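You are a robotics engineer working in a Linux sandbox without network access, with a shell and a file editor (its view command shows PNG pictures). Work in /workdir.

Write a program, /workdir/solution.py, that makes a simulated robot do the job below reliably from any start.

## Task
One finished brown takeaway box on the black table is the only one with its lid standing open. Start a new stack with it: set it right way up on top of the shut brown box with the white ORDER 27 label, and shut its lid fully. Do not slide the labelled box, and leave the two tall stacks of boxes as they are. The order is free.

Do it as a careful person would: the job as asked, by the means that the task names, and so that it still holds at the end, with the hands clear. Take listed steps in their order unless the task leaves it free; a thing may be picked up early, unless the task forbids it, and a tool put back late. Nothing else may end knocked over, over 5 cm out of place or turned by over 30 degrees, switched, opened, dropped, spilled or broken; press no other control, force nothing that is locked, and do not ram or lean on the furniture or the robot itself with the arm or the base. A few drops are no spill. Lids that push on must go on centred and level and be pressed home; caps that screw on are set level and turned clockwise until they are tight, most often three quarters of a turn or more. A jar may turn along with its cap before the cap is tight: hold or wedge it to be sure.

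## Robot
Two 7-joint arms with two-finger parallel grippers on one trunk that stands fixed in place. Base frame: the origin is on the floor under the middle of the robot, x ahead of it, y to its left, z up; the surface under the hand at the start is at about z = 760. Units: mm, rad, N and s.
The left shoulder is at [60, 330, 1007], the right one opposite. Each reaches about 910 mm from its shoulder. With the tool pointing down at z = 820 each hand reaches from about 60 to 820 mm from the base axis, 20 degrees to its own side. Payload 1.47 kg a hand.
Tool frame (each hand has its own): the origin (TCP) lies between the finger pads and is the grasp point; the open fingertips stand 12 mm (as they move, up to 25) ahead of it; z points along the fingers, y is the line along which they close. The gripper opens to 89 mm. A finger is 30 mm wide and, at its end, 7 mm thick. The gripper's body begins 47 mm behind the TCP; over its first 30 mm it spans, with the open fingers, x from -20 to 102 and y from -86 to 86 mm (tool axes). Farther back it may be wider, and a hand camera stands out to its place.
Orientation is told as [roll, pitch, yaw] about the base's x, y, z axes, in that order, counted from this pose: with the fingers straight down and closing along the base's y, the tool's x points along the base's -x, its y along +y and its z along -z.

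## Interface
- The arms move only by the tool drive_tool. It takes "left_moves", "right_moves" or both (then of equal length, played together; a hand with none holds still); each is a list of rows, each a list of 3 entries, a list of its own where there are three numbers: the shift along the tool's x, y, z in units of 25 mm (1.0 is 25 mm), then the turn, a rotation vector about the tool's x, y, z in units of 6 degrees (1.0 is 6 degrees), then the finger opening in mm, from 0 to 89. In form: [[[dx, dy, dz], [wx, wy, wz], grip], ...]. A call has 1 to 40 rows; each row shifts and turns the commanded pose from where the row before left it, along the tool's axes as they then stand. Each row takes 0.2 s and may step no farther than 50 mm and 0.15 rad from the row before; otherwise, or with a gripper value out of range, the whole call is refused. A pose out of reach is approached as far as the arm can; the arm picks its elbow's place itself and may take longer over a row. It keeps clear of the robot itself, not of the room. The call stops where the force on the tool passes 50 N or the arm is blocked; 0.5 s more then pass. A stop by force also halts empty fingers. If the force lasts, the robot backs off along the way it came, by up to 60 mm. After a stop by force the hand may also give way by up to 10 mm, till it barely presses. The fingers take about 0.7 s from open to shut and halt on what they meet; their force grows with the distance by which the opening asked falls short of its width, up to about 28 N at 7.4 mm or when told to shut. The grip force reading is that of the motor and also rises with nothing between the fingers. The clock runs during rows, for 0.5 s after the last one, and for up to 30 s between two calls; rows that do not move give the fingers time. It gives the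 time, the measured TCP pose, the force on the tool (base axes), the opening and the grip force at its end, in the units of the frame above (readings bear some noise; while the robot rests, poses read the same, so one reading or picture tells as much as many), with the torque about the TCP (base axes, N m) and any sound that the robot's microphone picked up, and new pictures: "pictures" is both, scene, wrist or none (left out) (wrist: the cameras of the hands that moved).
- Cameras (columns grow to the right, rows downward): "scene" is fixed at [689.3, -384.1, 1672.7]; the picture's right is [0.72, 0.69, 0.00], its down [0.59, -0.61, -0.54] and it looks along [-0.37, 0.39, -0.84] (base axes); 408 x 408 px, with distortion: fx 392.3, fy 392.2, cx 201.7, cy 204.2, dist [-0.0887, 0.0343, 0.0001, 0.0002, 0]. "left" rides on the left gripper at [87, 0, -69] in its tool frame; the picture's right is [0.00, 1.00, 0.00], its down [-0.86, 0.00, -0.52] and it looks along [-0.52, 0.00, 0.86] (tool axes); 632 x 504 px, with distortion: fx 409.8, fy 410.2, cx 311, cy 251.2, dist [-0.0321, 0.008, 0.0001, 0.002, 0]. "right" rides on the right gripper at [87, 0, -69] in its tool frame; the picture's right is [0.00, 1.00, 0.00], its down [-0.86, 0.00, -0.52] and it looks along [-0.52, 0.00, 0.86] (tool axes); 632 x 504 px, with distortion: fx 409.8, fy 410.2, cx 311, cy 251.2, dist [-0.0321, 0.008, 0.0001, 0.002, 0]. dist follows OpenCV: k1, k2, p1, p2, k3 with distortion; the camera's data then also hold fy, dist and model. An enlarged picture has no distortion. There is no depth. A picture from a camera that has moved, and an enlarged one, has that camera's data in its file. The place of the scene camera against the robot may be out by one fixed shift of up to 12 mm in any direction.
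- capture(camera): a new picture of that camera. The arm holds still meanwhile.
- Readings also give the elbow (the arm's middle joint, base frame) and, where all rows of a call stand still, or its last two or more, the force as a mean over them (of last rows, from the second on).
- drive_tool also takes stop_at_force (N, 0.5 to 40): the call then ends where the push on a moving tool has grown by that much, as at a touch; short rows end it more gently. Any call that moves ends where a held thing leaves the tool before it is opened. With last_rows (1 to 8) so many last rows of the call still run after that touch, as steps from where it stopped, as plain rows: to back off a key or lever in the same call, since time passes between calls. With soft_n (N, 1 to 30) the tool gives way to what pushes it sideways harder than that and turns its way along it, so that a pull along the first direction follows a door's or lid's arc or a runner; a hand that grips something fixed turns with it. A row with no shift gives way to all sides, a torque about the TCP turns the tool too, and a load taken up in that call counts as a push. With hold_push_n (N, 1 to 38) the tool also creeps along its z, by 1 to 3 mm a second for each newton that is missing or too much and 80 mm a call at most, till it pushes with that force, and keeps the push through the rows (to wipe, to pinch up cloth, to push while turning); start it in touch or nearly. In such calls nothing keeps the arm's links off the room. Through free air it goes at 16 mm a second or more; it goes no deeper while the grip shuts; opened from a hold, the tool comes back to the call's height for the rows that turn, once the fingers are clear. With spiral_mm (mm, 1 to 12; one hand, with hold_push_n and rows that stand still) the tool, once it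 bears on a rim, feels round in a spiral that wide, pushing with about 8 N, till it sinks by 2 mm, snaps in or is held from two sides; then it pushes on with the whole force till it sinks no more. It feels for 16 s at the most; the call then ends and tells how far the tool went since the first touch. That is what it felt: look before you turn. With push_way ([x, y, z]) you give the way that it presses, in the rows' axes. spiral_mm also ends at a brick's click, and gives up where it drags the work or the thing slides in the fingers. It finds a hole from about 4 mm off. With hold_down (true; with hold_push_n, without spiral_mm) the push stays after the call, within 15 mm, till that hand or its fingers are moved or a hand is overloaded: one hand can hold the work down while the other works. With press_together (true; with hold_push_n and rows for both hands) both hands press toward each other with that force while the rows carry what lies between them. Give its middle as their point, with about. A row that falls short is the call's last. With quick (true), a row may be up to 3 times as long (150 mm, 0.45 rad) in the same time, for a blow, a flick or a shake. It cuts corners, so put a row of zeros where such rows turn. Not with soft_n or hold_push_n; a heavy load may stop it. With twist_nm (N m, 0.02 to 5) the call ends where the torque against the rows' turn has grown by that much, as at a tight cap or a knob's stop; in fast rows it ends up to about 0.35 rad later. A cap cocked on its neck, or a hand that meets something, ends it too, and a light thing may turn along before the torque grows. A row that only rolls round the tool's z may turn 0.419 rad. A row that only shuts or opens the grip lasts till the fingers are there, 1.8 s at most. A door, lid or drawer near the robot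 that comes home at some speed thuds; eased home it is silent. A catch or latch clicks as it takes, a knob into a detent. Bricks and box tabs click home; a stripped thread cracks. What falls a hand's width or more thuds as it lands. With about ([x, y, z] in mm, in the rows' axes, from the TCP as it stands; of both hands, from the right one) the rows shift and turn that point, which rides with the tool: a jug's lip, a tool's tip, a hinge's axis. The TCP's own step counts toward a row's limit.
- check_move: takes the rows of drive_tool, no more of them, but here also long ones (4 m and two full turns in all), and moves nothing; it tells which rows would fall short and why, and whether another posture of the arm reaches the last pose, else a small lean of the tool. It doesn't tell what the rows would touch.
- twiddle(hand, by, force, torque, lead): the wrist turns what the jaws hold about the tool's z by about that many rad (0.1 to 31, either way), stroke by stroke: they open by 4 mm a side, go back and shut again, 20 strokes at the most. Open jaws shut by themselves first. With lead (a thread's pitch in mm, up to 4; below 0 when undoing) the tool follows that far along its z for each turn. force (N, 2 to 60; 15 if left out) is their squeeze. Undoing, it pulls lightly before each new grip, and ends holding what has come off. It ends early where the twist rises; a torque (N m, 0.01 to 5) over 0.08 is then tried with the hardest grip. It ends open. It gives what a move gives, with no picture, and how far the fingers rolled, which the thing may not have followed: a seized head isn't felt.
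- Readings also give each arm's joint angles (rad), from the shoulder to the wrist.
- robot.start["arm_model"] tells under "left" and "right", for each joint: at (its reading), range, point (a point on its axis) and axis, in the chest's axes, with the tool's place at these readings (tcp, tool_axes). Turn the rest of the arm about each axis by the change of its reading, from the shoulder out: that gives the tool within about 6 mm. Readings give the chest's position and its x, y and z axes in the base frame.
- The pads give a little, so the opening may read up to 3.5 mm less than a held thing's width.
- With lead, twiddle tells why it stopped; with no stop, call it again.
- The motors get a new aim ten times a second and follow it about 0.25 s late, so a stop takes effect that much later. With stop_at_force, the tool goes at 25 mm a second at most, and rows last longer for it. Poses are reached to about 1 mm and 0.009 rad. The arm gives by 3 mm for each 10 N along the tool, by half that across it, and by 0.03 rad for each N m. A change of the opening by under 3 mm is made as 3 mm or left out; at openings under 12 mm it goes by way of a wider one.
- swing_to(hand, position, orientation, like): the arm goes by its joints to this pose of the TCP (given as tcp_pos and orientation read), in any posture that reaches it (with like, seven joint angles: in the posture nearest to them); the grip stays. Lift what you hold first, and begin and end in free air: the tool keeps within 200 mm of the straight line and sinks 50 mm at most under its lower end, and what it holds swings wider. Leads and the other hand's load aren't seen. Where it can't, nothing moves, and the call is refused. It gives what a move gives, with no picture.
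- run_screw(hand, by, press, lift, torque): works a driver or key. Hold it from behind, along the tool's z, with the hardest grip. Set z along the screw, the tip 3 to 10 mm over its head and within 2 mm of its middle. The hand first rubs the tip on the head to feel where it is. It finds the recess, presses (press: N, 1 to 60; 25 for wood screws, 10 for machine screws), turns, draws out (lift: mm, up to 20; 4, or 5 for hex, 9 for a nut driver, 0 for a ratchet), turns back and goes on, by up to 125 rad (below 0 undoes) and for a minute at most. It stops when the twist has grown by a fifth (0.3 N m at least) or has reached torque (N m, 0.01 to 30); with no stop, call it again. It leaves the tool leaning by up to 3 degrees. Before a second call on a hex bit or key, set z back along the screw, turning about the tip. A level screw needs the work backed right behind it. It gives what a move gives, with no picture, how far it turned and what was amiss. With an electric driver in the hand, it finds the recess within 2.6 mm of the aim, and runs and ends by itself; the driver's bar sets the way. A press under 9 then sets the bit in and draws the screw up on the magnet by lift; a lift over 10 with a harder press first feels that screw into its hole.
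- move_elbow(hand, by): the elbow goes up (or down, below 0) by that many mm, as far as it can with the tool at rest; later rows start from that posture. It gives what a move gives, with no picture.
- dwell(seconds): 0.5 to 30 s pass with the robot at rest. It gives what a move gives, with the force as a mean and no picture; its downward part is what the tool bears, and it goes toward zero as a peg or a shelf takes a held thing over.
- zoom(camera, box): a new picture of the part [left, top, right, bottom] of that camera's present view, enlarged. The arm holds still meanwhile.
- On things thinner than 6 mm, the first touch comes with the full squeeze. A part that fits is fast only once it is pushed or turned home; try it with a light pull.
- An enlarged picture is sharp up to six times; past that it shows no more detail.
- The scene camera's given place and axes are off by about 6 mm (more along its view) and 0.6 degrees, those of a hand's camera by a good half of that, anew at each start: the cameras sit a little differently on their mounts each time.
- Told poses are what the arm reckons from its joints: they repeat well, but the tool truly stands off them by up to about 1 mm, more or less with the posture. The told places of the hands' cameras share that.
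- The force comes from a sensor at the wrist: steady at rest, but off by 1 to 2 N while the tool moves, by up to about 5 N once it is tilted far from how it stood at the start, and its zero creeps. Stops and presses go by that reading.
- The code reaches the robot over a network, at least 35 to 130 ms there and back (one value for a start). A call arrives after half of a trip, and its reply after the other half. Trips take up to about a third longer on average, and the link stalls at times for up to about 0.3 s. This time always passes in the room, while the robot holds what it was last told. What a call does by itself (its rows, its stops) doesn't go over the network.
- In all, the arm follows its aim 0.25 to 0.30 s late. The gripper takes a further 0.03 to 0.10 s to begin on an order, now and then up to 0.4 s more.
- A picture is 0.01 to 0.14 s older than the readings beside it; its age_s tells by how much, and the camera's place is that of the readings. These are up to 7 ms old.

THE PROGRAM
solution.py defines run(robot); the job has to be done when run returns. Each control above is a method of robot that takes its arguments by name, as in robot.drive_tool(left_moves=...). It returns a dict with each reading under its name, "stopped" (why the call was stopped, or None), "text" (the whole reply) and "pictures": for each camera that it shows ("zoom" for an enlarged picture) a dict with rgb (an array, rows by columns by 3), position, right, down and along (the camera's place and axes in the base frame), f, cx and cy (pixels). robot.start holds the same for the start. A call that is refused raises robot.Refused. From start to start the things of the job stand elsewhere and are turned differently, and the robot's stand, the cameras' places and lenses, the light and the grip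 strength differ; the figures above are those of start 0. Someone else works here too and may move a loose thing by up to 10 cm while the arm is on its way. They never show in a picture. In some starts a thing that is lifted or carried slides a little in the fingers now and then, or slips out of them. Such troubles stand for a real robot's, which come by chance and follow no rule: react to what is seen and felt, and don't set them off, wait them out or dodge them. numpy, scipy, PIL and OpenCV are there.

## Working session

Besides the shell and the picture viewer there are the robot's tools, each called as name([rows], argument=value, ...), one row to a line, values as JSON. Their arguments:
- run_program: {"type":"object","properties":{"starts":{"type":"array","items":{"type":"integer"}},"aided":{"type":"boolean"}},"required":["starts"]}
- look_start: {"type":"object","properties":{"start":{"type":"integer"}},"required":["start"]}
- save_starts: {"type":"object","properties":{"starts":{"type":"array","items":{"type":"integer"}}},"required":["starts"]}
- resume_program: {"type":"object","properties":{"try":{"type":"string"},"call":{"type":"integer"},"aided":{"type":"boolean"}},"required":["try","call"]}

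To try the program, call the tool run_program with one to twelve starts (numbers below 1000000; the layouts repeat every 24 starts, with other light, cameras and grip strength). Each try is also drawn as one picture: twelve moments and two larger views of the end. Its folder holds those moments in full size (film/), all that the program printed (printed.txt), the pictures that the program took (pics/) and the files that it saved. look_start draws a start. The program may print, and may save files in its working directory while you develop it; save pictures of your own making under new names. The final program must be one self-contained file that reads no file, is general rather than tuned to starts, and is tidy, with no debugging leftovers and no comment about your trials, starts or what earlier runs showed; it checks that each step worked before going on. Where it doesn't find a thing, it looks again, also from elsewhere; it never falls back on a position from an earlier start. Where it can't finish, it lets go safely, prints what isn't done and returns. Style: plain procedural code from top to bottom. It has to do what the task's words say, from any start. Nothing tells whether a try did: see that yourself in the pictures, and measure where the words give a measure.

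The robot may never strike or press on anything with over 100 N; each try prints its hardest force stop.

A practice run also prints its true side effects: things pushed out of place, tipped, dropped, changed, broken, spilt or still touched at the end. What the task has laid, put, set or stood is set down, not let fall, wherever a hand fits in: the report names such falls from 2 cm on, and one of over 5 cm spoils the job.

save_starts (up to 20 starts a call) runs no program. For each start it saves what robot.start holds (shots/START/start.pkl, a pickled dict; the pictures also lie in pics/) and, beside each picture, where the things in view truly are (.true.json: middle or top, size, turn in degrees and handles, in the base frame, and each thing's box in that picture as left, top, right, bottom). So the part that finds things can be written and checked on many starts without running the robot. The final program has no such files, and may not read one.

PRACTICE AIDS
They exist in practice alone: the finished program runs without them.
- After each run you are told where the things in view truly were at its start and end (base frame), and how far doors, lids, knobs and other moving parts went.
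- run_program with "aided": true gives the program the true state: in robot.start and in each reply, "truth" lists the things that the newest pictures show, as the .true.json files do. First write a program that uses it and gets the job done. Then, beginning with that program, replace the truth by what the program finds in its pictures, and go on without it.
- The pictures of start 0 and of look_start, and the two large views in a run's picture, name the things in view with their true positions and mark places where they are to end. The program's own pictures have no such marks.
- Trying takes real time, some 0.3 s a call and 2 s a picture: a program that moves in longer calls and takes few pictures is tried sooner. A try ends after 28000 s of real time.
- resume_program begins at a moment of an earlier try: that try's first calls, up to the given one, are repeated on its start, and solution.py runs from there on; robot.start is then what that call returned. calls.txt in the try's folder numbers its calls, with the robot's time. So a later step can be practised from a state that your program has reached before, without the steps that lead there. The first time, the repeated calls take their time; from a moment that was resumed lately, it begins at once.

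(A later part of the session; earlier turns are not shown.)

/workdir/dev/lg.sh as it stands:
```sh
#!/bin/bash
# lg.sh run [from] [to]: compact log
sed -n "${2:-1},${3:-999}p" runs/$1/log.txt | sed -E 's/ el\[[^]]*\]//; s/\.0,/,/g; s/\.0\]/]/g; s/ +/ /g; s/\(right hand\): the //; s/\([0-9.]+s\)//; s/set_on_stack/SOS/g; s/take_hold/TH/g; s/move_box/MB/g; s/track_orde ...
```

```bash
cd /workdir; bash dev/lg.sh 015_start0 1 400 | grep -v "refit<TH\|r TH<MB\|take_posts" | head -90
```

```text
search_order_box<survey: [453.3 236.9 789. ] h90.2 t0.0 l0.0 n144 s0.97  || T [470, -131, 789] 90.0 tilt 0 lid 98.0 ord None
SEARCH<survey: [ 472.8 -133.3 789. ] h90.2 t0.0 l98.0 n333 s1.00  || T [470, -131, 789] 90.0 tilt 0 lid 98.0 ord None
ord<survey: [453.4 236.9 789. ] h90.2 t0.0 l0.0 n145 s0.97  || T [470, -131, 789] 90.0 tilt 0 lid 98.0 ord None
 #16 r set_fingers<TH t16 [366. -82. 800.] w2.1 F[0, -0.2, 0.1] 
fit<SOS: [ 472.8 -132.8 788.7] h90.7 t0.1 l98.0 n146 s0.99  || T [473, -130, 789] 91.0 tilt 0 lid 98.0 ord [450. 230.]
 #19 r carry<carry t18 [365. -82. 824.] w2.1 F[-0.1, -0.1, -0.7] 
 #20 r carry<carry t20 [366. -83. 897.] w2.1 F[0, 0.1, -0.9] 
fit<SOS: [ 473.1 -132.5 885.3] h90.9 t0.8 l98.0 n108 s0.97  || T [473, -130, 886] 91.0 tilt 0 lid 98.0 ord [450. 230.]
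 #23 l SOS<MB t22 [ 297. 192. 1167.] w88.9 F[-0.1, -0.2, 0] 
 #24 r carry<carry t24 [354. -41. 897.] w2.1 F[0, 0, -0.7] 
=== DROP 292 10 0
 #25 r carry<SOS t26 [354. -0. 897.] w12.0 F[0.1, 0, 0] 
 #26 r set_fingers<carry t27 [354. -0. 897.] w0.0 F[0, -0.1, 0] 
 fell || T [461, -66, 789] 90.0 tilt 0 lid 98.0 ord [450. 234.] [[460, 96, 1002]]
 #27 r set_fingers<let_go t29 [354. -0. 897.] w55.1 F[0, -0.1, 0] 
 #28 r let_go<MB t31 [354. -0. 864.] w55.1 F[-0.1, 0.2, 0] 
 #29 r let_go<MB t34 [ 354. -135. 897.] w55.1 F[-0.1, 0, -0.1] 
 #30 r let_go<MB t36 [ 353. -136. 1097.] w60.3 F[0.1, -0.1, 0.1] 
 #31 l MB t38 [ 294. 91. 1264.] w88.9 F[-0.1, 0.2, 0.2] 
SEARCH<survey: [463.5 -69.9 789. ] h90.4 t0.0 l98.0 n301 s1.00  || T [461, -66, 789] 90.0 tilt 0 lid 98.0 ord [450. 234.]
ord<survey: [452.8 241.5 789. ] h89.8 t0.0 l0.0 n36 s0.95  || T [461, -66, 789] 90.0 tilt 0 lid 98.0 ord [450. 234.]
 #47 r set_fingers<TH t52 [356. -18. 799.] w2.1 F[0.1, -0.2, 0.1] 
fit<SOS: [462.7 -68.7 788.4] h90.7 t0.0 l98.0 n126 s1.00  || T [463, -66, 789] 91.0 tilt 0 lid 98.0 ord [450. 234.]
 #50 r carry<carry t54 [355. -18. 824.] w2.1 F[-0.1, -0.1, -0.7] 
 #51 r carry<carry t56 [356. -19. 897.] w2.1 F[-0.1, -0.1, -0.8] 
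fit<SOS: [462.9 -69.1 886.3] h90.9 t0.2 l98.0 n87 s0.97  || T [463, -67, 886] 91.0 tilt 0 lid 98.0 ord [450. 234.]
 #54 l SOS<MB t58 [ 292. 226. 1168.] w88.9 F[0.1, -0.2, 0.2] 
 #55 r carry<carry t59 [354. -26. 896.] w2.1 F[-0.1, 0.1, -0.6] 
=== DROP 283 10 0
 #56 r carry<SOS t60 [354. 14. 896.] w12.0 F[-0.1, 0, -0.4] 
 #57 r set_fingers<carry t62 [354. 14. 896.] w0.0 F[-0.1, 0.1, -0.3] 
 fell || T [447, -77, 802] 98.0 tilt 7 lid 85.5 ord [449. 234.] [[457, 35, 1018]]
 #58 r set_fingers<let_go t63 [354. 14. 895.] w55.1 F[-0.2, 0.2, -0.2] 
 #59 r let_go<MB t65 [354. 14. 864.] w55.1 F[0, 0, 0.1] 
 #60 r let_go<MB t69 [ 355. -121. 898.] w55.1 F[0, 0, 0.3] 
 #61 r let_go<MB t71 [ 354. -120. 1097.] w60.1 F[0.2, 0, -0.1] 
 #62 l MB t73 [ 294. 108. 1263.] w88.9 F[0.1, 0, 0.2] 
SEARCH<survey: [444.8 -82.8 789. ] h97.9 t0.0 l98.0 n253 s1.00  || T [442, -79, 789] 98.0 tilt 0 lid 98.0 ord [449. 234.]
ord<survey: [454. 242.1 789. ] h90.0 t0.0 l0.0 n44 s0.96  || T [442, -79, 789] 98.0 tilt 0 lid 98.0 ord [449. 234.]
 #78 r set_fingers<TH t88 [332. -45. 799.] w2.1 F[-0.2, -0.4, -0.1] 
fit<SOS: [443.8 -82. 787.4] h98.1 t0.2 l98.0 n145 s0.96  || T [444, -79, 789] 98.0 tilt 0 lid 98.0 ord [450. 234.]
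 #81 r carry<carry t90 [332. -45. 824.] w2.1 F[-0.1, -0.2, -1.1] 
 #82 r carry<carry t92 [332. -45. 896.] w2.1 F[-0.1, -0.1, -0.9] 
fit<SOS: [444.4 -81.2 885.3] h98.3 t0.3 l98.0 n100 s1.00  || T [444, -78, 886] 98.0 tilt 0 lid 98.0 ord [450. 234.]
 #85 l SOS<MB t94 [ 283. 221. 1168.] w88.9 F[0.3, -0.3, 0] 
 #86 r carry<carry t96 [354. -12. 896.] w2.1 F[-0.2, -0.1, -0.7] 
=== DROP 268 10 0
 #87 r carry<SOS t97 [354. 28. 895.] w12.0 F[0.1, -0.3, 0.1] 
 #88 r set_fingers<carry t99 [354. 28. 895.] w0.0 F[0.1, -0.2, 0] 
 fell || T [456, -41, 810] 90.0 tilt 11 lid 84.3 ord [450. 234.] [[455, 22, 1043]]
 #89 r set_fingers<let_go t100 [354. 28. 895.] w55.1 F[0, -0.1, 0] 
 #90 r let_go<MB t102 [354. 28. 864.] w55.1 F[0.1, -0.2, 0.2] 
 #91 r let_go<MB t106 [ 353. -108. 898.] w55.1 F[-0.5, 0, -0.3] 
 #92 r let_go<MB t108 [ 355. -106. 1098.] w60.3 F[0, 0.1, 0] 
 #93 l MB t110 [ 294. 120. 1260.] w88.9 F[0.2, 0.2, 0.1] 
SEARCH<survey: [457.9 -45. 812.9] h90.6 t11.1 l85.0 n237 s0.98  || T [456, -41, 810] 90.0 tilt 11 lid 84.3 ord [450. 234.]
ord<survey: [454.4 242.6 789. ] h90.2 t0.0 l0.0 n48 s0.98  || T [456, -41, 810] 90.0 tilt 11 lid 84.3 ord [450. 234.]
 #109 r set_fingers<TH t124 [350. 4. 834.] w2.1 F[0, -0.5, 0] 
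fit<SOS: [456.7 -44.4 814.2] h90.7 t10.8 l98.0 n45 s0.61  || T [457, -39, 811] 91.0 tilt 11 lid 84.2 ord [450. 235.]
 #112 r carry<carry t125 [350. 3. 859.] w2.1 F[0.1, -0.1, -0.9] 
 #113 r carry<carry t127 [350. 12. 896.] w2.1 F[-0.1, -0.3, -0.5] 
fit<SOS: [457.1 -37.3 884.8] h90.9 t0.5 l98.0 n100 s1.00  || T [457, -34, 881] 91.0 tilt 0 lid 98.0 ord [450. 235.]
 #116 l SOS<MB t130 [ 289. 243. 1168.] w88.9 F[0.4, 0.2, 0.2] 
 #117 r carry<carry t131 [350. 4. 897.] w2.1 F[-0.1, 0, -0.8] 
=== DROP 252 5 0
 #118 r carry<SOS t132 [350. 44. 898.] w12.0 F[-0.1, -0.1, 0.2] 
 #119 r set_fingers<carry t134 [350. 44. 898.] w0.0 F[0, 0, -0.1] 
 fell || T [451, -26, 816] 90.0 tilt 14 lid 94.9 ord [450. 234.] [[449, 70, 1060]]
 #120 r set_fingers<let_go t135 [350. 44. 898.] w55.1 F[-0.1, 0, 0.1] 
 #121 r let_go<MB t138 [350. 44. 863.] w55.1 F[-0.1, -0.2, 0.1] 
 #122 r let_go<MB t141 [349. -91. 898.] w55.1 F[0.4, 0.1, 0] 
 #123 r let_go<MB t143 [ 349. -92. 1096.] w60.1 F[-0.2, -0.1, -0.3] 
 #124 l MB t145 [ 289. 136. 1264.] w88.9 F[0.2, 0.4, 0.1] 
SEARCH<survey: [451.9 -31.5 819. ] h90.5 t13.2 l94.5 n260 s0.99  || T [450, -28, 815] 90.0 tilt 13 lid 94.6 ord [450. 234.]
ord<survey: [454.6 242. 789. ] h89.6 t0.0 l0.0 n53 s0.98  || T [450, -28, 815] 90.0 tilt 13 lid 94.6 ord [450. 234.]
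 #140 r set_fingers<TH t158 [345. 13. 839.] w2.1 F[-0.2, -0.1, 0.1] 
fit<SOS: [451.1 -34.5 817.6] h90.4 t13.2 l98.0 n80 s0.86  || T [451, -30, 815] 90.0 tilt 13 lid 93.0 ord [450. 235.]
 #143 r carry<carry t160 [344. 14. 865.] w2.1 F[-0.1, -0.1, -1] 
 #144 r carry<carry t162 [345. 23. 896.] w2.1 F[-0.1, -0.1, -0.7] 
fit<SOS: [451.4 -25.8 884.4] h90.5 t0.7 l98.0 n101 s1.00  || T [451, -24, 881] 90.0 tilt 0 lid 98.0 ord [450. 235.]
 #147 l SOS<MB t165 [ 287. 247. 1167.] w88.9 F[0.2, 0.2, 0] 
 #148 r carry<carry t166 [349. 18. 896.] w2.1 F[-0.3, 0, -0.7] 
=== DROP 236 5 0
 #149 r carry<SOS t168 [350. 59. 896.] w12.0 F[0, 0.1, 0] 
 #150 r set_fingers<carry t169 [350. 59. 896.] w0.0 F[-0.2, 0.1, 0] 
 fell || T [452, -10, 818] 90.0 tilt 15 lid 98.0 ord [450. 234.] [[451, 93, 1066]]
 #151 r set_fingers<let_go t171 [350. 59. 896.] w55.1 F[0.1, -0.1, -0.1] 
 #152 r let_go<MB t173 [349. 59. 864.] w55.1 F[0, 0.1, 0] 
 #153 r let_go<MB t176 [348. -76. 897.] w55.1 F[0, 0.1, -0.2] 
 #154 r let_go<MB t178 [ 349. -76. 1097.] w60.3 F[-0.6, 0.3, 0.1] 
```

View /workdir/runs/015_start0/film.png

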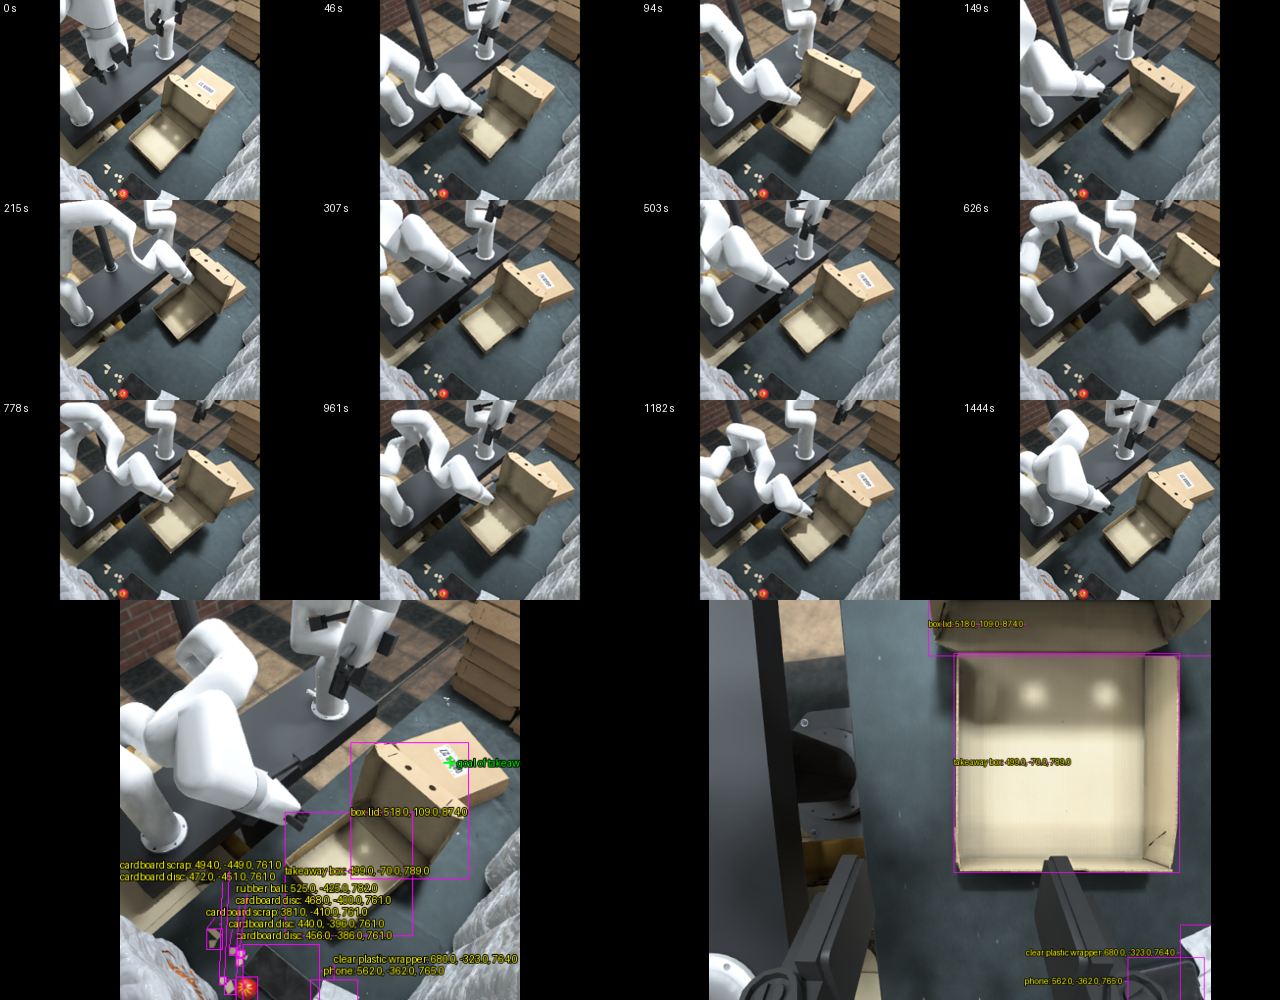

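```bash
cd /workdir; bash dev/lg.sh 015_start0 1 600 | grep -v "refit<TH\|r TH<MB\|take_posts\|let_go\|l MB\|l SOS" | sed -n 58,135p | cut -c1-135
```

```text
=== DROP 236 5 0
 #149 r carry<SOS t168 [350. 59. 896.] w12.0 F[0, 0.1, 0] 
 #150 r set_fingers<carry t169 [350. 59. 896.] w0.0 F[-0.2, 0.1, 0] 
 fell || T [452, -10, 818] 90.0 tilt 15 lid 98.0 ord [450. 234.] [[451, 93, 1066]]
SEARCH<survey: [453. -14.4 822.1] h90.4 t14.5 l97.7 n251 s0.98  || T [451, -11, 818] 90.0 tilt 15 lid 98.0 ord [450. 234.]
ord<survey: [453.3 242.1 789. ] h88.9 t0.0 l0.0 n66 s0.94  || T [451, -11, 818] 90.0 tilt 15 lid 98.0 ord [450. 234.]
 #171 r set_fingers<TH t194 [346. 33. 846.] w2.1 F[-0.1, -0.2, -0.1] 
fit<SOS: [452.3 -14.1 822.7] h90.2 t14.9 l98.0 n110 s1.00  || T [453, -11, 818] 90.0 tilt 15 lid 98.0 ord [450. 234.]
 #174 r carry<carry t196 [346. 33. 872.] w2.1 F[0, 0.2, -0.6] 
 #175 r carry<carry t199 [346. 44. 895.] w2.1 F[-0.1, -0.1, -0.9] 
fit<SOS: [452.1 -8.3 883.9] h90.4 t0.4 l98.0 n94 s1.00  || T [452, -5, 880] 90.0 tilt 0 lid 98.0 ord [450. 234.]
 #179 r carry<carry t202 [344. 38. 898.] w2.1 F[-0.2, 0, -0.7] 
=== DROP 220 0 0
 #180 r carry<SOS t204 [344. 77. 898.] w12.0 F[-0.2, 0, -0.2] 
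 #181 r set_fingers<carry t205 [344. 77. 897.] w1.6 F[-0.1, 0.1, -0.1] 
 fell || T [451, 4, 820] 90.0 tilt 16 lid 98.0 ord [449. 234.] [[449, 102, 1069]]
 #182 r carry<carry t208 [348. 167. 898.] w1.6 F[-0.5, -1.2, 5.1] 
fit<SOS: [453.1 115.4 885.4] h88.7 t0.1 l98.0 n0 s0.00  || T [447, 81, 823] 84.0 tilt 16 lid 98.0 ord [474. 298.]
search_order_box<ord: [477. 296. 789.] h-100.8 t0.0 l0.0 n67 s0.91  || T [447, 81, 823] 84.0 tilt 16 lid 98.0 ord [474. 298.]
ord<SOS: [476.1 294.4 789. ] h-100.8 t0.0 l0.0 n52 s0.96  || T [447, 81, 823] 84.0 tilt 16 lid 98.0 ord [474. 298.]
 #186 r carry<carry t212 [368. 115. 895.] w1.6 F[-0.3, 0.1, 0] 
=== DROP 205 0 0
 #187 r carry<SOS t214 [368. 154. 895.] w12.0 F[0.2, -0.3, -0.1] 
 #188 r set_fingers<carry t215 [368. 154. 895.] w0.0 F[0.1, -0.1, 0] 
 fell || T [450, 44, 817] 80.0 tilt 14 lid 97.4 ord [474. 299.] [[465, 146, 1063]]
SEARCH<survey: [452.2 40.8 821.3] h80.8 t13.2 l96.4 n221 s1.00  || T [450, 43, 817] 81.0 tilt 14 lid 97.7 ord [474. 299.]
search_order_box<ord: [477.6 295.6 789. ] h-101.4 t0.0 l0.0 n81 s0.99  || T [450, 43, 817] 81.0 tilt 14 lid 97.7 ord [474. 299.]
ord<survey: [478.1 296. 789. ] h-101.3 t0.0 l0.0 n79 s1.00  || T [450, 43, 817] 81.0 tilt 14 lid 97.7 ord [474. 299.]
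 #209 r set_fingers<TH t241 [353. 102. 843.] w2.1 F[-0.2, -0.2, 0.1] 
fit<SOS: [450.3 37.9 821. ] h80.7 t14.4 l98.0 n112 s0.99  || T [452, 43, 817] 81.0 tilt 14 lid 97.4 ord [474. 299.]
 #212 r carry<carry t243 [353. 102. 869.] w2.1 F[0, -0.1, -0.7] 
 #213 r carry<carry t245 [356. 114. 896.] w2.1 F[0, -0.1, -0.7] 
fit<SOS: [452.8 45.4 884.2] h80.9 t0.9 l98.0 n88 s1.00  || T [454, 49, 880] 81.0 tilt 0 lid 98.0 ord [474. 299.]
 #217 r carry<carry t250 [368. 136. 899.] w2.1 F[0.3, 0.1, -0.6] 
=== DROP 185 0 0
 #218 r carry<SOS t251 [368. 176. 898.] w12.0 F[0.1, -0.1, 0.2] 
 #219 r set_fingers<carry t252 [368. 176. 898.] w2.1 F[-0.1, -0.1, 0] 
 fell || T [475, 103, 829] 90.0 tilt 17 lid 98.0 ord [474. 299.] [[463, 197, 1080]]
 #220 r carry<carry t254 [372. 243. 899.] w2.1 F[-2, -2.2, 4.9] 
fit<SOS: [464.8 166.3 857.1] h78.7 t9.1 l98.0 n12 s0.32  || T [463, 151, 829] 78.0 tilt 18 lid 98.0 ord [497. 341.]
ord<SOS: [492.5 323.2 789. ] h-111.3 t0.0 l0.0 n31 s0.66  || T [463, 151, 829] 78.0 tilt 18 lid 98.0 ord [497. 341.]
 #223 r carry<carry t257 [375. 253. 916.] w2.1 F[0.1, 0.3, -0.5] 
fit<SOS: [462.3 153.4 871.3] h78.4 t9.0 l98.0 n60 s0.59  || T [462, 153, 848] 79.0 tilt 8 lid 98.0 ord [497. 341.]
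ord<SOS: [498.5 337.3 789. ] h-111.2 t0.0 l0.0 n54 s0.96  || T [462, 153, 848] 79.0 tilt 8 lid 98.0 ord [497. 341.]
 #226 r carry<carry t259 [377. 264. 916.] w2.1 F[-0.2, 0, -0.5] 
fit<SOS: [464.7 164.6 916.4] h78.6 t0.8 l98.0 n31 s0.54  || T [463, 156, 861] 79.0 tilt 3 lid 98.0 ord [497. 341.]
ord<SOS: [497.5 336.5 789. ] h-111.6 t0.0 l0.0 n52 s0.98  || T [463, 156, 861] 79.0 tilt 3 lid 98.0 ord [497. 341.]
 #229 r carry<carry t261 [377. 264. 904.] w2.1 F[-5.6, -5.6, 23.7] 
fit<SOS: [464.5 163.2 907.3] h78.6 t1.3 l98.0 n32 s0.56  || T [464, 156, 852] 79.0 tilt 1 lid 98.0 ord [497. 340.]
ord<SOS: [497.6 337. 789. ] h-111.6 t0.0 l0.0 n51 s0.98  || T [464, 156, 852] 79.0 tilt 1 lid 98.0 ord [497. 340.]
 #232 r carry<carry t263 [378. 266. 885.] w2.1 F[-3.2, -2, 27] 
fit<SOS: [465.6 162.8 880. ] h78.6 t3.6 l98.0 n42 s0.69  || T [465, 157, 849] 79.0 tilt 3 lid 98.0 ord [498. 341.]
ord<SOS: [497.8 337.2 789. ] h-111.8 t0.0 l0.0 n49 s0.98  || T [465, 157, 849] 79.0 tilt 3 lid 98.0 ord [498. 341.]
 #235 r carry<carry t264 [380. 268. 884.] w2.1 F[-2.5, 0.1, 25.7] 
fit<SOS: [466.5 163.4 886.2] h78.5 t2.3 l98.0 n30 s0.61  || T [466, 158, 850] 79.0 tilt 2 lid 98.0 ord [498. 341.]
ord<SOS: [498. 337.5 789. ] h-111.8 t0.0 l0.0 n48 s1.00  || T [466, 158, 850] 79.0 tilt 2 lid 98.0 ord [498. 341.]
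 #239 r carry<carry t268 [389. 276. 879.] w2.1 F[-8.1, -7.2, 27.2] 
=== DROP 120 0 0
 #240 r carry<SOS t270 [389. 314. 859.] w12.0 F[-0.5, -0.1, 0.4] 
 #241 r set_fingers<carry t271 [389. 314. 858.] w2.3 F[-0.4, 0.1, 0.1] 
 fell || T [498, 217, 854] 91.0 tilt 0 lid 98.0 ord [499. 342.] [[494, 380, 1067]]
 #242 r carry<carry t273 [395. 332. 860.] w2.3 F[-0.2, 0, -0.5] 
fit<SOS: [498.5 268.5 864.4] h87.9 t19.6 l98.0 n7 s0.09  || T [498, 230, 855] 89.0 tilt 0 lid 98.0 ord [499. 342.]
ord<SOS: [499.9 339. 789. ] h-112.0 t0.0 l0.0 n49 s0.88  || T [498, 230, 855] 89.0 tilt 0 lid 98.0 ord [499. 342.]
 #245 r carry<carry t276 [393. 321. 898.] w2.3 F[-0.4, 0, -0.7] 
fit<SOS: [496.1 258.7 889.5] h87.6 t1.9 l98.0 n3 s0.12  || T [497, 225, 864] 89.0 tilt 20 lid 98.0 ord [499. 342.]
ord<SOS: [500.3 339.9 789. ] h-111.9 t0.0 l0.0 n77 s0.91  || T [497, 225, 864] 89.0 tilt 20 lid 98.0 ord [499. 342.]
 #249 r carry<carry t281 [415. 402. 895.] w2.3 F[-0.6, -0.4, 0.4] 
fit<SOS: [500.7 317.4 887. ] h73.3 t4.2 l98.0 n4 s0.06  || T [492, 282, 867] 74.0 tilt 16 lid 96.3 ord [498. 349.]
ord<SOS: [499.5 346.3 789. ] h-112.2 t0.0 l0.0 n56 s0.88  || T [492, 282, 867] 74.0 tilt 16 lid 96.3 ord [498. 349.]
 #253 r carry<carry t283 [415. 404. 896.] w2.3 F[-0.2, -0.2, 0.9] 
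 #254 r carry<carry t291 [349. 52. 892.] w2.3 F[-0.1, 0, -0.6] 
 #255 r lower<put_back t294 [349. 51. 867.] w2.3 F[-0.2, 0, -0.9] 11 TOUCH
 #256 r lower<put_back t295 [349. 52. 863.] w2.3 F[-0.2, 0, -0.7] 4 TOUCH
 #257 r lower<put_back t296 [349. 52. 860.] w2.3 F[0, 0, -0.8] 3 TOUCH
SEARCH<survey: [442.6 -45.8 789. ] h83.0 t0.0 l98.0 n329 s1.00  || T [441, -42, 789] 83.0 tilt 0 lid 98.0 ord [498. 349.]
search_order_box<ord: None  || T [441, -42, 789] 83.0 tilt 0 lid 98.0 ord [498. 349.]
ord<survey: None  || T [441, -42, 789] 83.0 tilt 0 lid 98.0 ord [498. 349.]
```

```bash
cd /workdir; for r in 009_start0 009_start12 009_start2 010_start0 010_start15 010_start2 010_start20 011_start12 011_start2 011_start26 011_start36; do echo "== $r"; grep -h "^fit<\|left the tool" runs/$r/log.txt | head -12 | sed -E 's/ +/ /g; s/fit<[a-z_]*: //; s/\([0-9.]+s\)//; s/lid .*//; s/el\[[^]]*\]//; s/l98.0 //; s/\.0//g' | cut -c1-110; done
```

```text
== 009_start0
[ 472.5 -132.3 884.6] h91.2 t0.2 l98.5 n112 s0.99  || T [472, -130, 881] 91 tilt 0 
[ 472.9 -130.9 884.9] h91 t0.2 l98.5 n84 s10  || T [472, -130, 881] 91 tilt 0 
[457.2 228.8 879.7] h90.9 t0.3 l98.4 n91 s0.97  || T [456, 231, 875] 90 tilt 0 
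== 009_start12
 #37 r carry<set_on_stack t38 [ 531. -138. 872.] w0 F[0.1, -0.6, 0.1]  stopped in row 5 (right hand): the held
 #70 r carry<set_on_stack t72 [ 530. -139. 870.] w0 F[0.4, -0.8, 0.3]  stopped in row 5 (right hand): the held
[ 636.5 -171.4 879.5] h98.7 t0.1 l97.9 n124 s0.96  || T [637, -169, 881] 99 tilt 0 
[ 634.8 -166.6 879.5] h99 t1 l97.9 n89 s0.97  || T [637, -169, 881] 99 tilt 0 
[609.1 205.7 879.1] h104.8 t4.3 l98.1 n92 s0.92  || T [609, 208, 881] 105 tilt 4 
[610.1 203.1 879.9] h104.7 t0.5 l98.1 n97 s0.97  || T [610, 206, 882] 105 tilt 0 
== 009_start2
[524.9 -82.3 888.3] h90.1 t1 l98.6 n99 s0.99  || T [523, -81, 879] 90 tilt 0 
[525.4 -83.2 889.9] h90.3 t0.4 l98.6 n76 s10  || T [523, -81, 880] 90 tilt 0 
[527.1 246.3 880.5] h87.2 t4.5 l98.5 n92 s0.98  || T [524, 248, 868] 87 tilt 4 
[526.7 239.5 880.1] h87.5 t0.2 l98.4 n98 s0.88  || T [524, 241, 868] 87 tilt 1 
[528.2 238.5 879.5] h87.4 t0.4 l98.3 n94 s0.98  || T [525, 241, 869] 87 tilt 1 
[527.9 237.6 879.5] h87.1 t0.5 l98.2 n96 s0.95  || T [525, 239, 869] 87 tilt 1 
[528.2 239.7 880.9] h87.6 t0.3 l98.2 n101 s0.90  || T [525, 241, 870] 87 tilt 1 
[527.5 237.1 879.3] h87.3 t0.6 l98.1 n96 s0.97  || T [524, 239, 868] 87 tilt 2 
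[527.8 239.7 879.7] h87.5 t0.3 l98.1 n99 s0.88  || T [525, 241, 869] 87 tilt 1 
[525.4 -84.4 889. ] h90.2 t3.2 l98.6 n99 s0.99  || T [523, -83, 881] 90 tilt 3 
[525.7 -84.6 890.2] h90.4 t2.5 l98.6 n76 s10  || T [523, -83, 881] 90 tilt 3 
[526.2 -86.2 882.3] h90.5 t0.3 l98.6 n78 s10  || T [524, -83, 872] 90 tilt 1 
== 010_start0
[ 473.1 -132.3 885.9] h90.5 t0.3 l98.1 n89 s10  || T [473, -129, 885] 91 tilt 1 
[463. 50.3 885.4] h90.9 t0.8 n55 s0.98  || T [463, 54, 884] 91 tilt 1 
[452.8 231.1 885.4] h90.3 t0.3 l98.2 n96 s0.99  || T [453, 234, 884] 90 tilt 0 
== 010_start15
[ 474.3 -177.6 885.6] h90.3 t1.3 l97.8 n96 s0.99  || T [474, -179, 886] 91 tilt 0 
[464.2 6. 885.5] h90 t1.2 l98.1 n53 s0.98  || T [464, 4, 886] 90 tilt 1 
[453.5 185.8 886.1] h90.6 t0.4 l98.1 n98 s0.99  || T [453, 185, 886] 90 tilt 0 
== 010_start2
[524.7 -82.1 885.1] h90.1 t2.3 l98.1 n81 s10  || T [523, -80, 880] 90 tilt 4 
 #22 r carry<set_on_stack t23 [420. 84. 896.] w0 F[0, 0.8, -0.9]  12 (right hand): the held thing left the too
== 010_start20
[378.1 -71.2 885.1] h68.9 t0.5 l97.9 n89 s10  || T [379, -71, 885] 69 tilt 0 
[413.4 107.9 885.1] h89.7 t0.3 n83 s10  || T [414, 108, 884] 89 tilt 1 
[449.2 285.3 885.2] h89.7 t0.5 l98.1 n90 s0.99  || T [450, 285, 885] 90 tilt 0 
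== 011_start12
[ 569.4 -247.4 884.4] h78.6 t0.4 n79 s0.95  || T [570, -247, 884] 78 tilt 0 
[588.7 -19.3 885.1] h105 t0.4 n61 s0.95  || T [589, -18, 884] 105 tilt 0 
[598.9 94.2 883.9] h104.9 t0.8 n91 s0.97  || T [598, 97, 884] 105 tilt 1 
[608.7 208.9 884.7] h105.6 t0.9 l98.1 n86 s0.97  || T [607, 211, 884] 105 tilt 0 
[606. 208.5 884.1] h104.9 t0.6 l98.1 n85 s0.98  || T [605, 213, 885] 105 tilt 0 
[603.7 216.9 884.2] h104.8 t0.5 l98.1 n84 s0.94  || T [602, 221, 885] 105 tilt 0 
[603. 217. 884.3] h104.4 t0.5 l98.1 n85 s0.94  || T [601, 220, 886] 104 tilt 0 
[601.6 216.1 884.3] h104 t0.6 l98.1 n86 s0.93  || T [600, 221, 885] 104 tilt 0 
[602.4 218.6 884.2] h104.3 t2.1 l98.1 n87 s0.95  || T [601, 223, 883] 104 tilt 2 
[603.9 218.7 884.9] h103.7 t0.8 l98.1 n84 s0.92  || T [602, 223, 885] 104 tilt 1 
== 011_start2
[525.3 -84.6 885.3] h90 t3.1 l98.2 n84 s0.98  || T [524, -81, 885] 90 tilt 0 
[525.4 82.7 886.5] h86.8 t3.2 l97.7 n48 s0.77  || T [525, 86, 885] 87 tilt 3 
[528.7 249.9 884.5] h86.7 t5.8 n87 s10  || T [528, 251, 879] 87 tilt 6 
[529.4 247. 885.1] h86.9 t0.8 n91 s10  || T [528, 248, 879] 87 tilt 1 
[530. 244.1 886.7] h85.7 t0.7 l98.1 n89 s0.98  || T [529, 246, 885] 86 tilt 0 
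[531.6 243.1 886. ] h86.3 t0.7 l98.1 n88 s0.96  || T [530, 245, 884] 87 tilt 0 
[529.7 241.4 886.5] h86.2 t0.8 n90 s0.99  || T [528, 243, 885] 86 tilt 0 
[530.5 240. 887.3] h86.3 t1.2 l98.1 n90 s10  || T [529, 242, 886] 87 tilt 0 
[530.9 242.8 886.5] h86.3 t0.9 n90 s0.99  || T [529, 245, 885] 87 tilt 0 
[532.7 242.2 882.9] h87.4 t1.8 l97.8 n82 s0.86  || T [531, 245, 853] 87 tilt 0 
[527.8 238.2 883.5] h86.2 t1.8 l97.8 n82 s0.85  || T [526, 241, 854] 86 tilt 0 
[528.1 239.2 883.7] h86.7 t1.6 l97.8 n85 s0.89  || T [526, 242, 854] 86 tilt 0 
== 011_start26
[514.9 -80.8 884.8] h90.8 t1.8 l97.7 n89 s0.99  || T [516, -81, 884] 90 tilt 0 
 #22 r carry<set_on_stack t24 [410. 37. 897.] w0 F[0.2, 0.5, -0.7]  8 (right hand): the held thing left the to
[516.2 -29.3 884. ] h93.4 t5.7 l97.9 n52 s0.80  || T [517, -33, 858] 93 tilt 1 
[516. -29.4 885.8] h93.4 t3.1 l97.9 n51 s0.80  || T [517, -33, 859] 93 tilt 6 
[518.2 105.8 884.9] h85.5 t5.9 l97.8 n32 s0.58  || T [518, 108, 859] 85 tilt 8 
[518.1 109.1 885.1] h85.6 t2.4 l97.9 n38 s0.63  || T [518, 109, 858] 85 tilt 3 
[519.7 249.7 883. ] h86.9 t1.5 l97.6 n50 s0.52  || T [520, 250, 858] 86 tilt 1 
[519.2 250.7 884.1] h85.6 t4 l97.7 n48 s0.51  || T [520, 248, 860] 85 tilt 2 
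[519.8 250.4 882.2] h85.8 t4.8 l97.7 n58 s0.60  || T [520, 248, 862] 85 tilt 3 
[518.8 247.8 885.4] h86.2 t0.2 l97.5 n57 s0.59  || T [519, 248, 866] 85 tilt 1 
[519.9 252.1 882.5] h85.3 t6.1 l97.7 n57 s0.60  || T [520, 249, 864] 85 tilt 5 
[518.7 249.3 884.3] h85.7 t0.2 l97.5 n57 s0.59  || T [520, 249, 866] 85 tilt 1 
== 011_start36
[ 561.7 -264.2 884.9] h73.9 t3.4 l97.9 n79 s0.99  || T [561, -266, 882] 73 tilt 2 
[585.3 -23.8 884.2] h104.5 t2.5 l97.8 n63 s0.98  || T [586, -27, 876] 104 tilt 1 
[597.5 94.9 883.9] h104.7 t2 n83 s0.92  || T [598, 92, 877] 105 tilt 1 
[610.8 216. 884.7] h105.7 t0.7 l98.1 n90 s10  || T [611, 213, 877] 105 tilt 1 
```

```bash
cd /workdir; bash dev/lg.sh 015_start0 1 900 | grep -v "refit<TH\|r TH<MB\|take_posts\|let_go\|l MB\|l SOS\|carry<carry" | sed -n 100,150p | cut -c1-125; echo; bash dev/lg.sh 015_start10 1 900 | grep  "DROP\|fell\|SEARCH" | head -40 | cut -c1-125
```

```text
ord<survey: None  || T [441, -42, 789] 83.0 tilt 0 lid 98.0 ord [498. 349.]
 #278 r set_fingers<TH t321 [344. 19. 800.] w2.1 F[0.4, 0, 0.1] 
fit<SOS: [443.1 -44.9 789.5] h83.5 t0.2 l98.0 n134 s1.00  || T [444, -42, 789] 83.0 tilt 0 lid 98.0 ord [498. 349.]
fit<SOS: [443.1 -44.1 886.5] h83.5 t1.0 l98.0 n96 s1.00  || T [444, -41, 885] 83.0 tilt 0 lid 98.0 ord [498. 349.]
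fit<SOS: [460.5 127.5 885.6] h78.5 t0.3 l98.0 n60 s0.98  || T [461, 130, 884] 78.0 tilt 1 lid 98.0 ord [498. 349.]
search_order_box<ord: None  || T [461, 130, 884] 78.0 tilt 1 lid 98.0 ord [498. 349.]
ord<SOS: None  || T [461, 130, 884] 78.0 tilt 1 lid 98.0 ord [498. 349.]
 #290 r lower<put_back t344 [345. 18. 800.] w2.1 F[0.2, 0.3, 0] 35 TOUCH
 #291 r lower<put_back t346 [345. 18. 800.] w2.1 F[-0.1, -0.1, 0.7] 2 TOUCH
SEARCH<survey: [446.6 -46.9 789. ] h83.4 t0.0 l98.0 n290 s0.99  || T [444, -43, 789] 83.0 tilt 0 lid 98.0 ord [498. 349.]
search_order_box<ord: None  || T [444, -43, 789] 83.0 tilt 0 lid 98.0 ord [498. 349.]
ord<survey: None  || T [444, -43, 789] 83.0 tilt 0 lid 98.0 ord [498. 349.]
 #312 r set_fingers<TH t369 [348. 18. 800.] w2.1 F[-0.1, 0, 0] 
fit<SOS: [447.7 -45.3 789. ] h83.9 t0.2 l98.0 n134 s1.00  || T [448, -43, 789] 84.0 tilt 0 lid 98.0 ord [498. 349.]
fit<SOS: [447.2 -44.7 886.2] h83.9 t1.0 l98.0 n95 s1.00  || T [448, -43, 885] 84.0 tilt 0 lid 98.0 ord [498. 349.]
fit<SOS: [463.2 127.4 885.9] h78.8 t0.5 l98.0 n59 s0.98  || T [464, 129, 885] 79.0 tilt 1 lid 98.0 ord [498. 349.]
search_order_box<ord: None  || T [464, 129, 885] 79.0 tilt 1 lid 98.0 ord [498. 349.]
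ord<SOS: None  || T [464, 129, 885] 79.0 tilt 1 lid 98.0 ord [498. 349.]
 #324 r lower<put_back t392 [347. 17. 800.] w2.1 F[0.1, -0.1, -0.3] 34 TOUCH
 #325 r lower<put_back t393 [347. 17. 800.] w2.1 F[-0.1, 0.2, 0.5] 2 TOUCH
SEARCH<survey: [448.4 -47.4 789. ] h83.5 t0.0 l98.0 n291 s1.00  || T [446, -44, 789] 83.0 tilt 0 lid 98.0 ord [498. 349.]
search_order_box<ord: None  || T [446, -44, 789] 83.0 tilt 0 lid 98.0 ord [498. 349.]
ord<survey: None  || T [446, -44, 789] 83.0 tilt 0 lid 98.0 ord [498. 349.]
 #346 r set_fingers<TH t417 [350. 16. 801.] w2.1 F[0.2, 0.5, 0] 
fit<SOS: [449.1 -47.5 789.7] h83.6 t0.0 l98.0 n135 s1.00  || T [450, -44, 789] 84.0 tilt 0 lid 98.0 ord [498. 349.]
fit<SOS: [449.2 -46.4 885.7] h83.7 t0.8 l98.0 n98 s1.00  || T [450, -43, 884] 84.0 tilt 0 lid 98.0 ord [498. 349.]
fit<SOS: [464.3 126.8 886.2] h78.8 t0.5 l98.0 n59 s0.98  || T [465, 129, 884] 79.0 tilt 1 lid 98.0 ord [498. 349.]
search_order_box<ord: None  || T [465, 129, 884] 79.0 tilt 1 lid 98.0 ord [498. 349.]
ord<SOS: None  || T [465, 129, 884] 79.0 tilt 1 lid 98.0 ord [498. 349.]
 #358 r lower<put_back t441 [348. 14. 801.] w2.1 F[-0.2, -0.1, 0.4] 35 TOUCH
 #359 r lower<put_back t442 [348. 15. 801.] w2.1 F[0.1, 0.2, -0.1] 2 TOUCH
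SEARCH<survey: [450.3 -49.2 789. ] h83.7 t0.0 l98.0 n292 s0.99  || T [448, -46, 789] 84.0 tilt 0 lid 98.0 ord [498. 349.]
search_order_box<ord: None  || T [448, -46, 789] 84.0 tilt 0 lid 98.0 ord [498. 349.]
ord<survey: None  || T [448, -46, 789] 84.0 tilt 0 lid 98.0 ord [498. 349.]
 #380 r set_fingers<TH t466 [351. 14. 800.] w2.1 F[0, -0.1, -0.1] 
fit<SOS: [450.9 -48.4 789.9] h84.1 t0.2 l98.0 n135 s1.00  || T [451, -45, 789] 84.0 tilt 0 lid 98.0 ord [498. 349.]
fit<SOS: [451.5 -47.5 885.4] h84.3 t0.6 l98.0 n96 s1.00  || T [452, -45, 884] 84.0 tilt 0 lid 98.0 ord [498. 349.]
fit<SOS: [464.8 126.3 886.1] h78.8 t0.1 l98.0 n59 s0.98  || T [466, 129, 884] 79.0 tilt 1 lid 98.0 ord [498. 349.]
search_order_box<ord: None  || T [466, 129, 884] 79.0 tilt 1 lid 98.0 ord [498. 349.]
ord<SOS: None  || T [466, 129, 884] 79.0 tilt 1 lid 98.0 ord [498. 349.]
 #392 r lower<put_back t490 [351. 14. 800.] w2.1 F[0, 0.1, 0.3] 34 TOUCH
 #393 r lower<put_back t491 [351. 14. 800.] w2.1 F[-0.3, -0.2, 0.2] 2 TOUCH
SEARCH<survey: [453.2 -49.1 789. ] h83.9 t0.0 l98.0 n290 s0.99  || T [451, -46, 789] 84.0 tilt 0 lid 98.0 ord [498. 349.]
search_order_box<ord: None  || T [451, -46, 789] 84.0 tilt 0 lid 98.0 ord [498. 349.]
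ord<survey: None  || T [451, -46, 789] 84.0 tilt 0 lid 98.0 ord [498. 349.]
 #414 r set_fingers<TH t514 [353. 14. 800.] w2.1 F[-0.2, 0, 0.1] 
fit<SOS: [453.4 -48.8 788.8] h84.0 t0.2 l98.0 n137 s1.00  || T [454, -46, 789] 84.0 tilt 0 lid 98.0 ord [498. 349.]
fit<SOS: [453.3 -48.1 885.2] h84.1 t1.1 l98.0 n98 s1.00  || T [454, -45, 884] 84.0 tilt 0 lid 98.0 ord [498. 349.]
fit<SOS: [466.6 125.6 885.4] h78.8 t0.6 l98.0 n59 s0.98  || T [467, 129, 884] 79.0 tilt 1 lid 98.0 ord [498. 349.]
search_order_box<ord: None  || T [467, 129, 884] 79.0 tilt 1 lid 98.0 ord [498. 349.]
ord<SOS: None  || T [467, 129, 884] 79.0 tilt 1 lid 98.0 ord [498. 349.]

SEARCH<survey: [570. -81.9 789. ] h90.0 t0.0 l98.0 n315 s1.00  || T [570, -81, 789] 90.0 tilt 0 lid 98.0 ord None
SEARCH<survey: [624.4 -45.3 789. ] h105.7 t0.0 l98.0 n246 s1.00  || T [625, -43, 789] 106.0 tilt 0 lid 98.0 ord [550. 280.]
=== DROP 292 10 0
 fell || T [558, -18, 789] 91.0 tilt 0 lid 98.0 ord [550. 282.] [[556, 145, 1002]]
SEARCH<survey: [555.5 -19.4 789. ] h90.4 t0.0 l98.0 n272 s1.00  || T [558, -18, 789] 91.0 tilt 0 lid 98.0 ord [550. 282.]
=== DROP 283 10 0
 fell || T [560, -16, 789] 90.0 tilt 0 lid 98.0 ord [550. 283.] [[560, 146, 1002]]
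SEARCH<survey: [558.3 -17.5 789. ] h90.0 t0.0 l98.0 n275 s1.00  || T [560, -16, 789] 90.0 tilt 0 lid 98.0 ord [550. 283.]
=== DROP 268 10 0
 fell || T [558, 10, 811] 91.0 tilt 11 lid 85.3 ord [550. 283.] [[556, 76, 1045]]
SEARCH<survey: [556.3 7.8 810. ] h90.7 t11.6 l86.1 n245 s1.00  || T [558, 10, 811] 91.0 tilt 11 lid 85.3 ord [550. 283.]
=== DROP 252 5 0
 fell || T [552, 26, 817] 91.0 tilt 14 lid 96.5 ord [550. 283.] [[548, 127, 1062]]
SEARCH<survey: [549.1 23.7 816.8] h90.8 t13.6 l96.5 n276 s1.00  || T [551, 25, 817] 91.0 tilt 14 lid 96.9 ord [550. 283.]
=== DROP 236 5 0
 fell || T [553, 32, 817] 90.0 tilt 14 lid 98.0 ord [550. 284.] [[552, 137, 1064]]
SEARCH<survey: [550.9 30.5 817.6] h90.2 t14.2 l97.6 n288 s1.00  || T [553, 32, 817] 90.0 tilt 14 lid 98.0 ord [550. 284.]
=== DROP 220 0 0
 fell || T [552, 52, 820] 91.0 tilt 16 lid 98.0 ord [550. 283.] [[549, 151, 1069]]
=== DROP 205 0 0
 fell || T [544, 90, 817] 82.0 tilt 14 lid 98.0 ord [567. 347.] [[558, 195, 1063]]
SEARCH<survey: [541.8 90. 817.1] h81.5 t13.5 l97.0 n228 s1.00  || T [544, 90, 817] 82.0 tilt 14 lid 98.0 ord [567. 347.]
=== DROP 185 0 0
 fell || T [568, 149, 828] 89.0 tilt 17 lid 98.0 ord [566. 347.] [[560, 242, 1079]]
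=== DROP 120 0 0
 fell || T [578, 136, 827] 88.0 tilt 16 lid 98.0 ord [567. 347.] [[574, 237, 1076]]
SEARCH<survey: [529.7 0.1 789. ] h82.8 t0.0 l98.0 n318 s0.99  || T [531, 1, 789] 83.0 tilt 0 lid 98.0 ord [567. 347.]
SEARCH<survey: [528.6 -0.2 789. ] h82.7 t0.0 l98.0 n263 s0.99  || T [529, 1, 789] 83.0 tilt 0 lid 98.0 ord [567. 347.]
SEARCH<survey: [528.4 0.4 789. ] h82.6 t0.0 l98.0 n263 s0.99  || T [529, 1, 789] 83.0 tilt 0 lid 98.0 ord [567. 347.]
SEARCH<survey: [527.8 1.9 789. ] h82.3 t0.0 l98.0 n261 s0.98  || T [529, 3, 789] 82.0 tilt 0 lid 98.0 ord [567. 347.]
SEARCH<survey: [527.3 -0.5 789. ] h82.3 t0.0 l98.0 n292 s0.99  || T [528, 0, 789] 82.0 tilt 0 lid 98.0 ord [567. 347.]
SEARCH<survey: [526.6 0.9 789. ] h82.2 t0.0 l98.0 n262 s0.99  || T [528, 2, 789] 82.0 tilt 0 lid 98.0 ord [567. 347.]
SEARCH<survey: [526.2 -0.2 789. ] h82.2 t0.0 l98.0 n263 s0.99  || T [527, 1, 789] 82.0 tilt 0 lid 98.0 ord [567. 347.]
SEARCH<survey: [526. 0.3 789. ] h82.1 t0.0 l98.0 n291 s0.99  || T [527, 1, 789] 82.0 tilt 0 lid 98.0 ord [567. 347.]
SEARCH<survey: [527.2 1.7 789. ] h82.3 t0.0 l98.0 n264 s0.99  || T [528, 3, 789] 82.0 tilt 0 lid 98.0 ord [567. 347.]
SEARCH<survey: [526.9 1.4 789. ] h82.4 t0.0 l98.0 n265 s0.99  || T [528, 2, 789] 83.0 tilt 0 lid 98.0 ord [567. 347.]
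SEARCH<survey: [527.5 2.1 789. ] h82.4 t0.0 l98.0 n264 s0.99  || T [528, 3, 789] 82.0 tilt 0 lid 98.0 ord [567. 347.]
```

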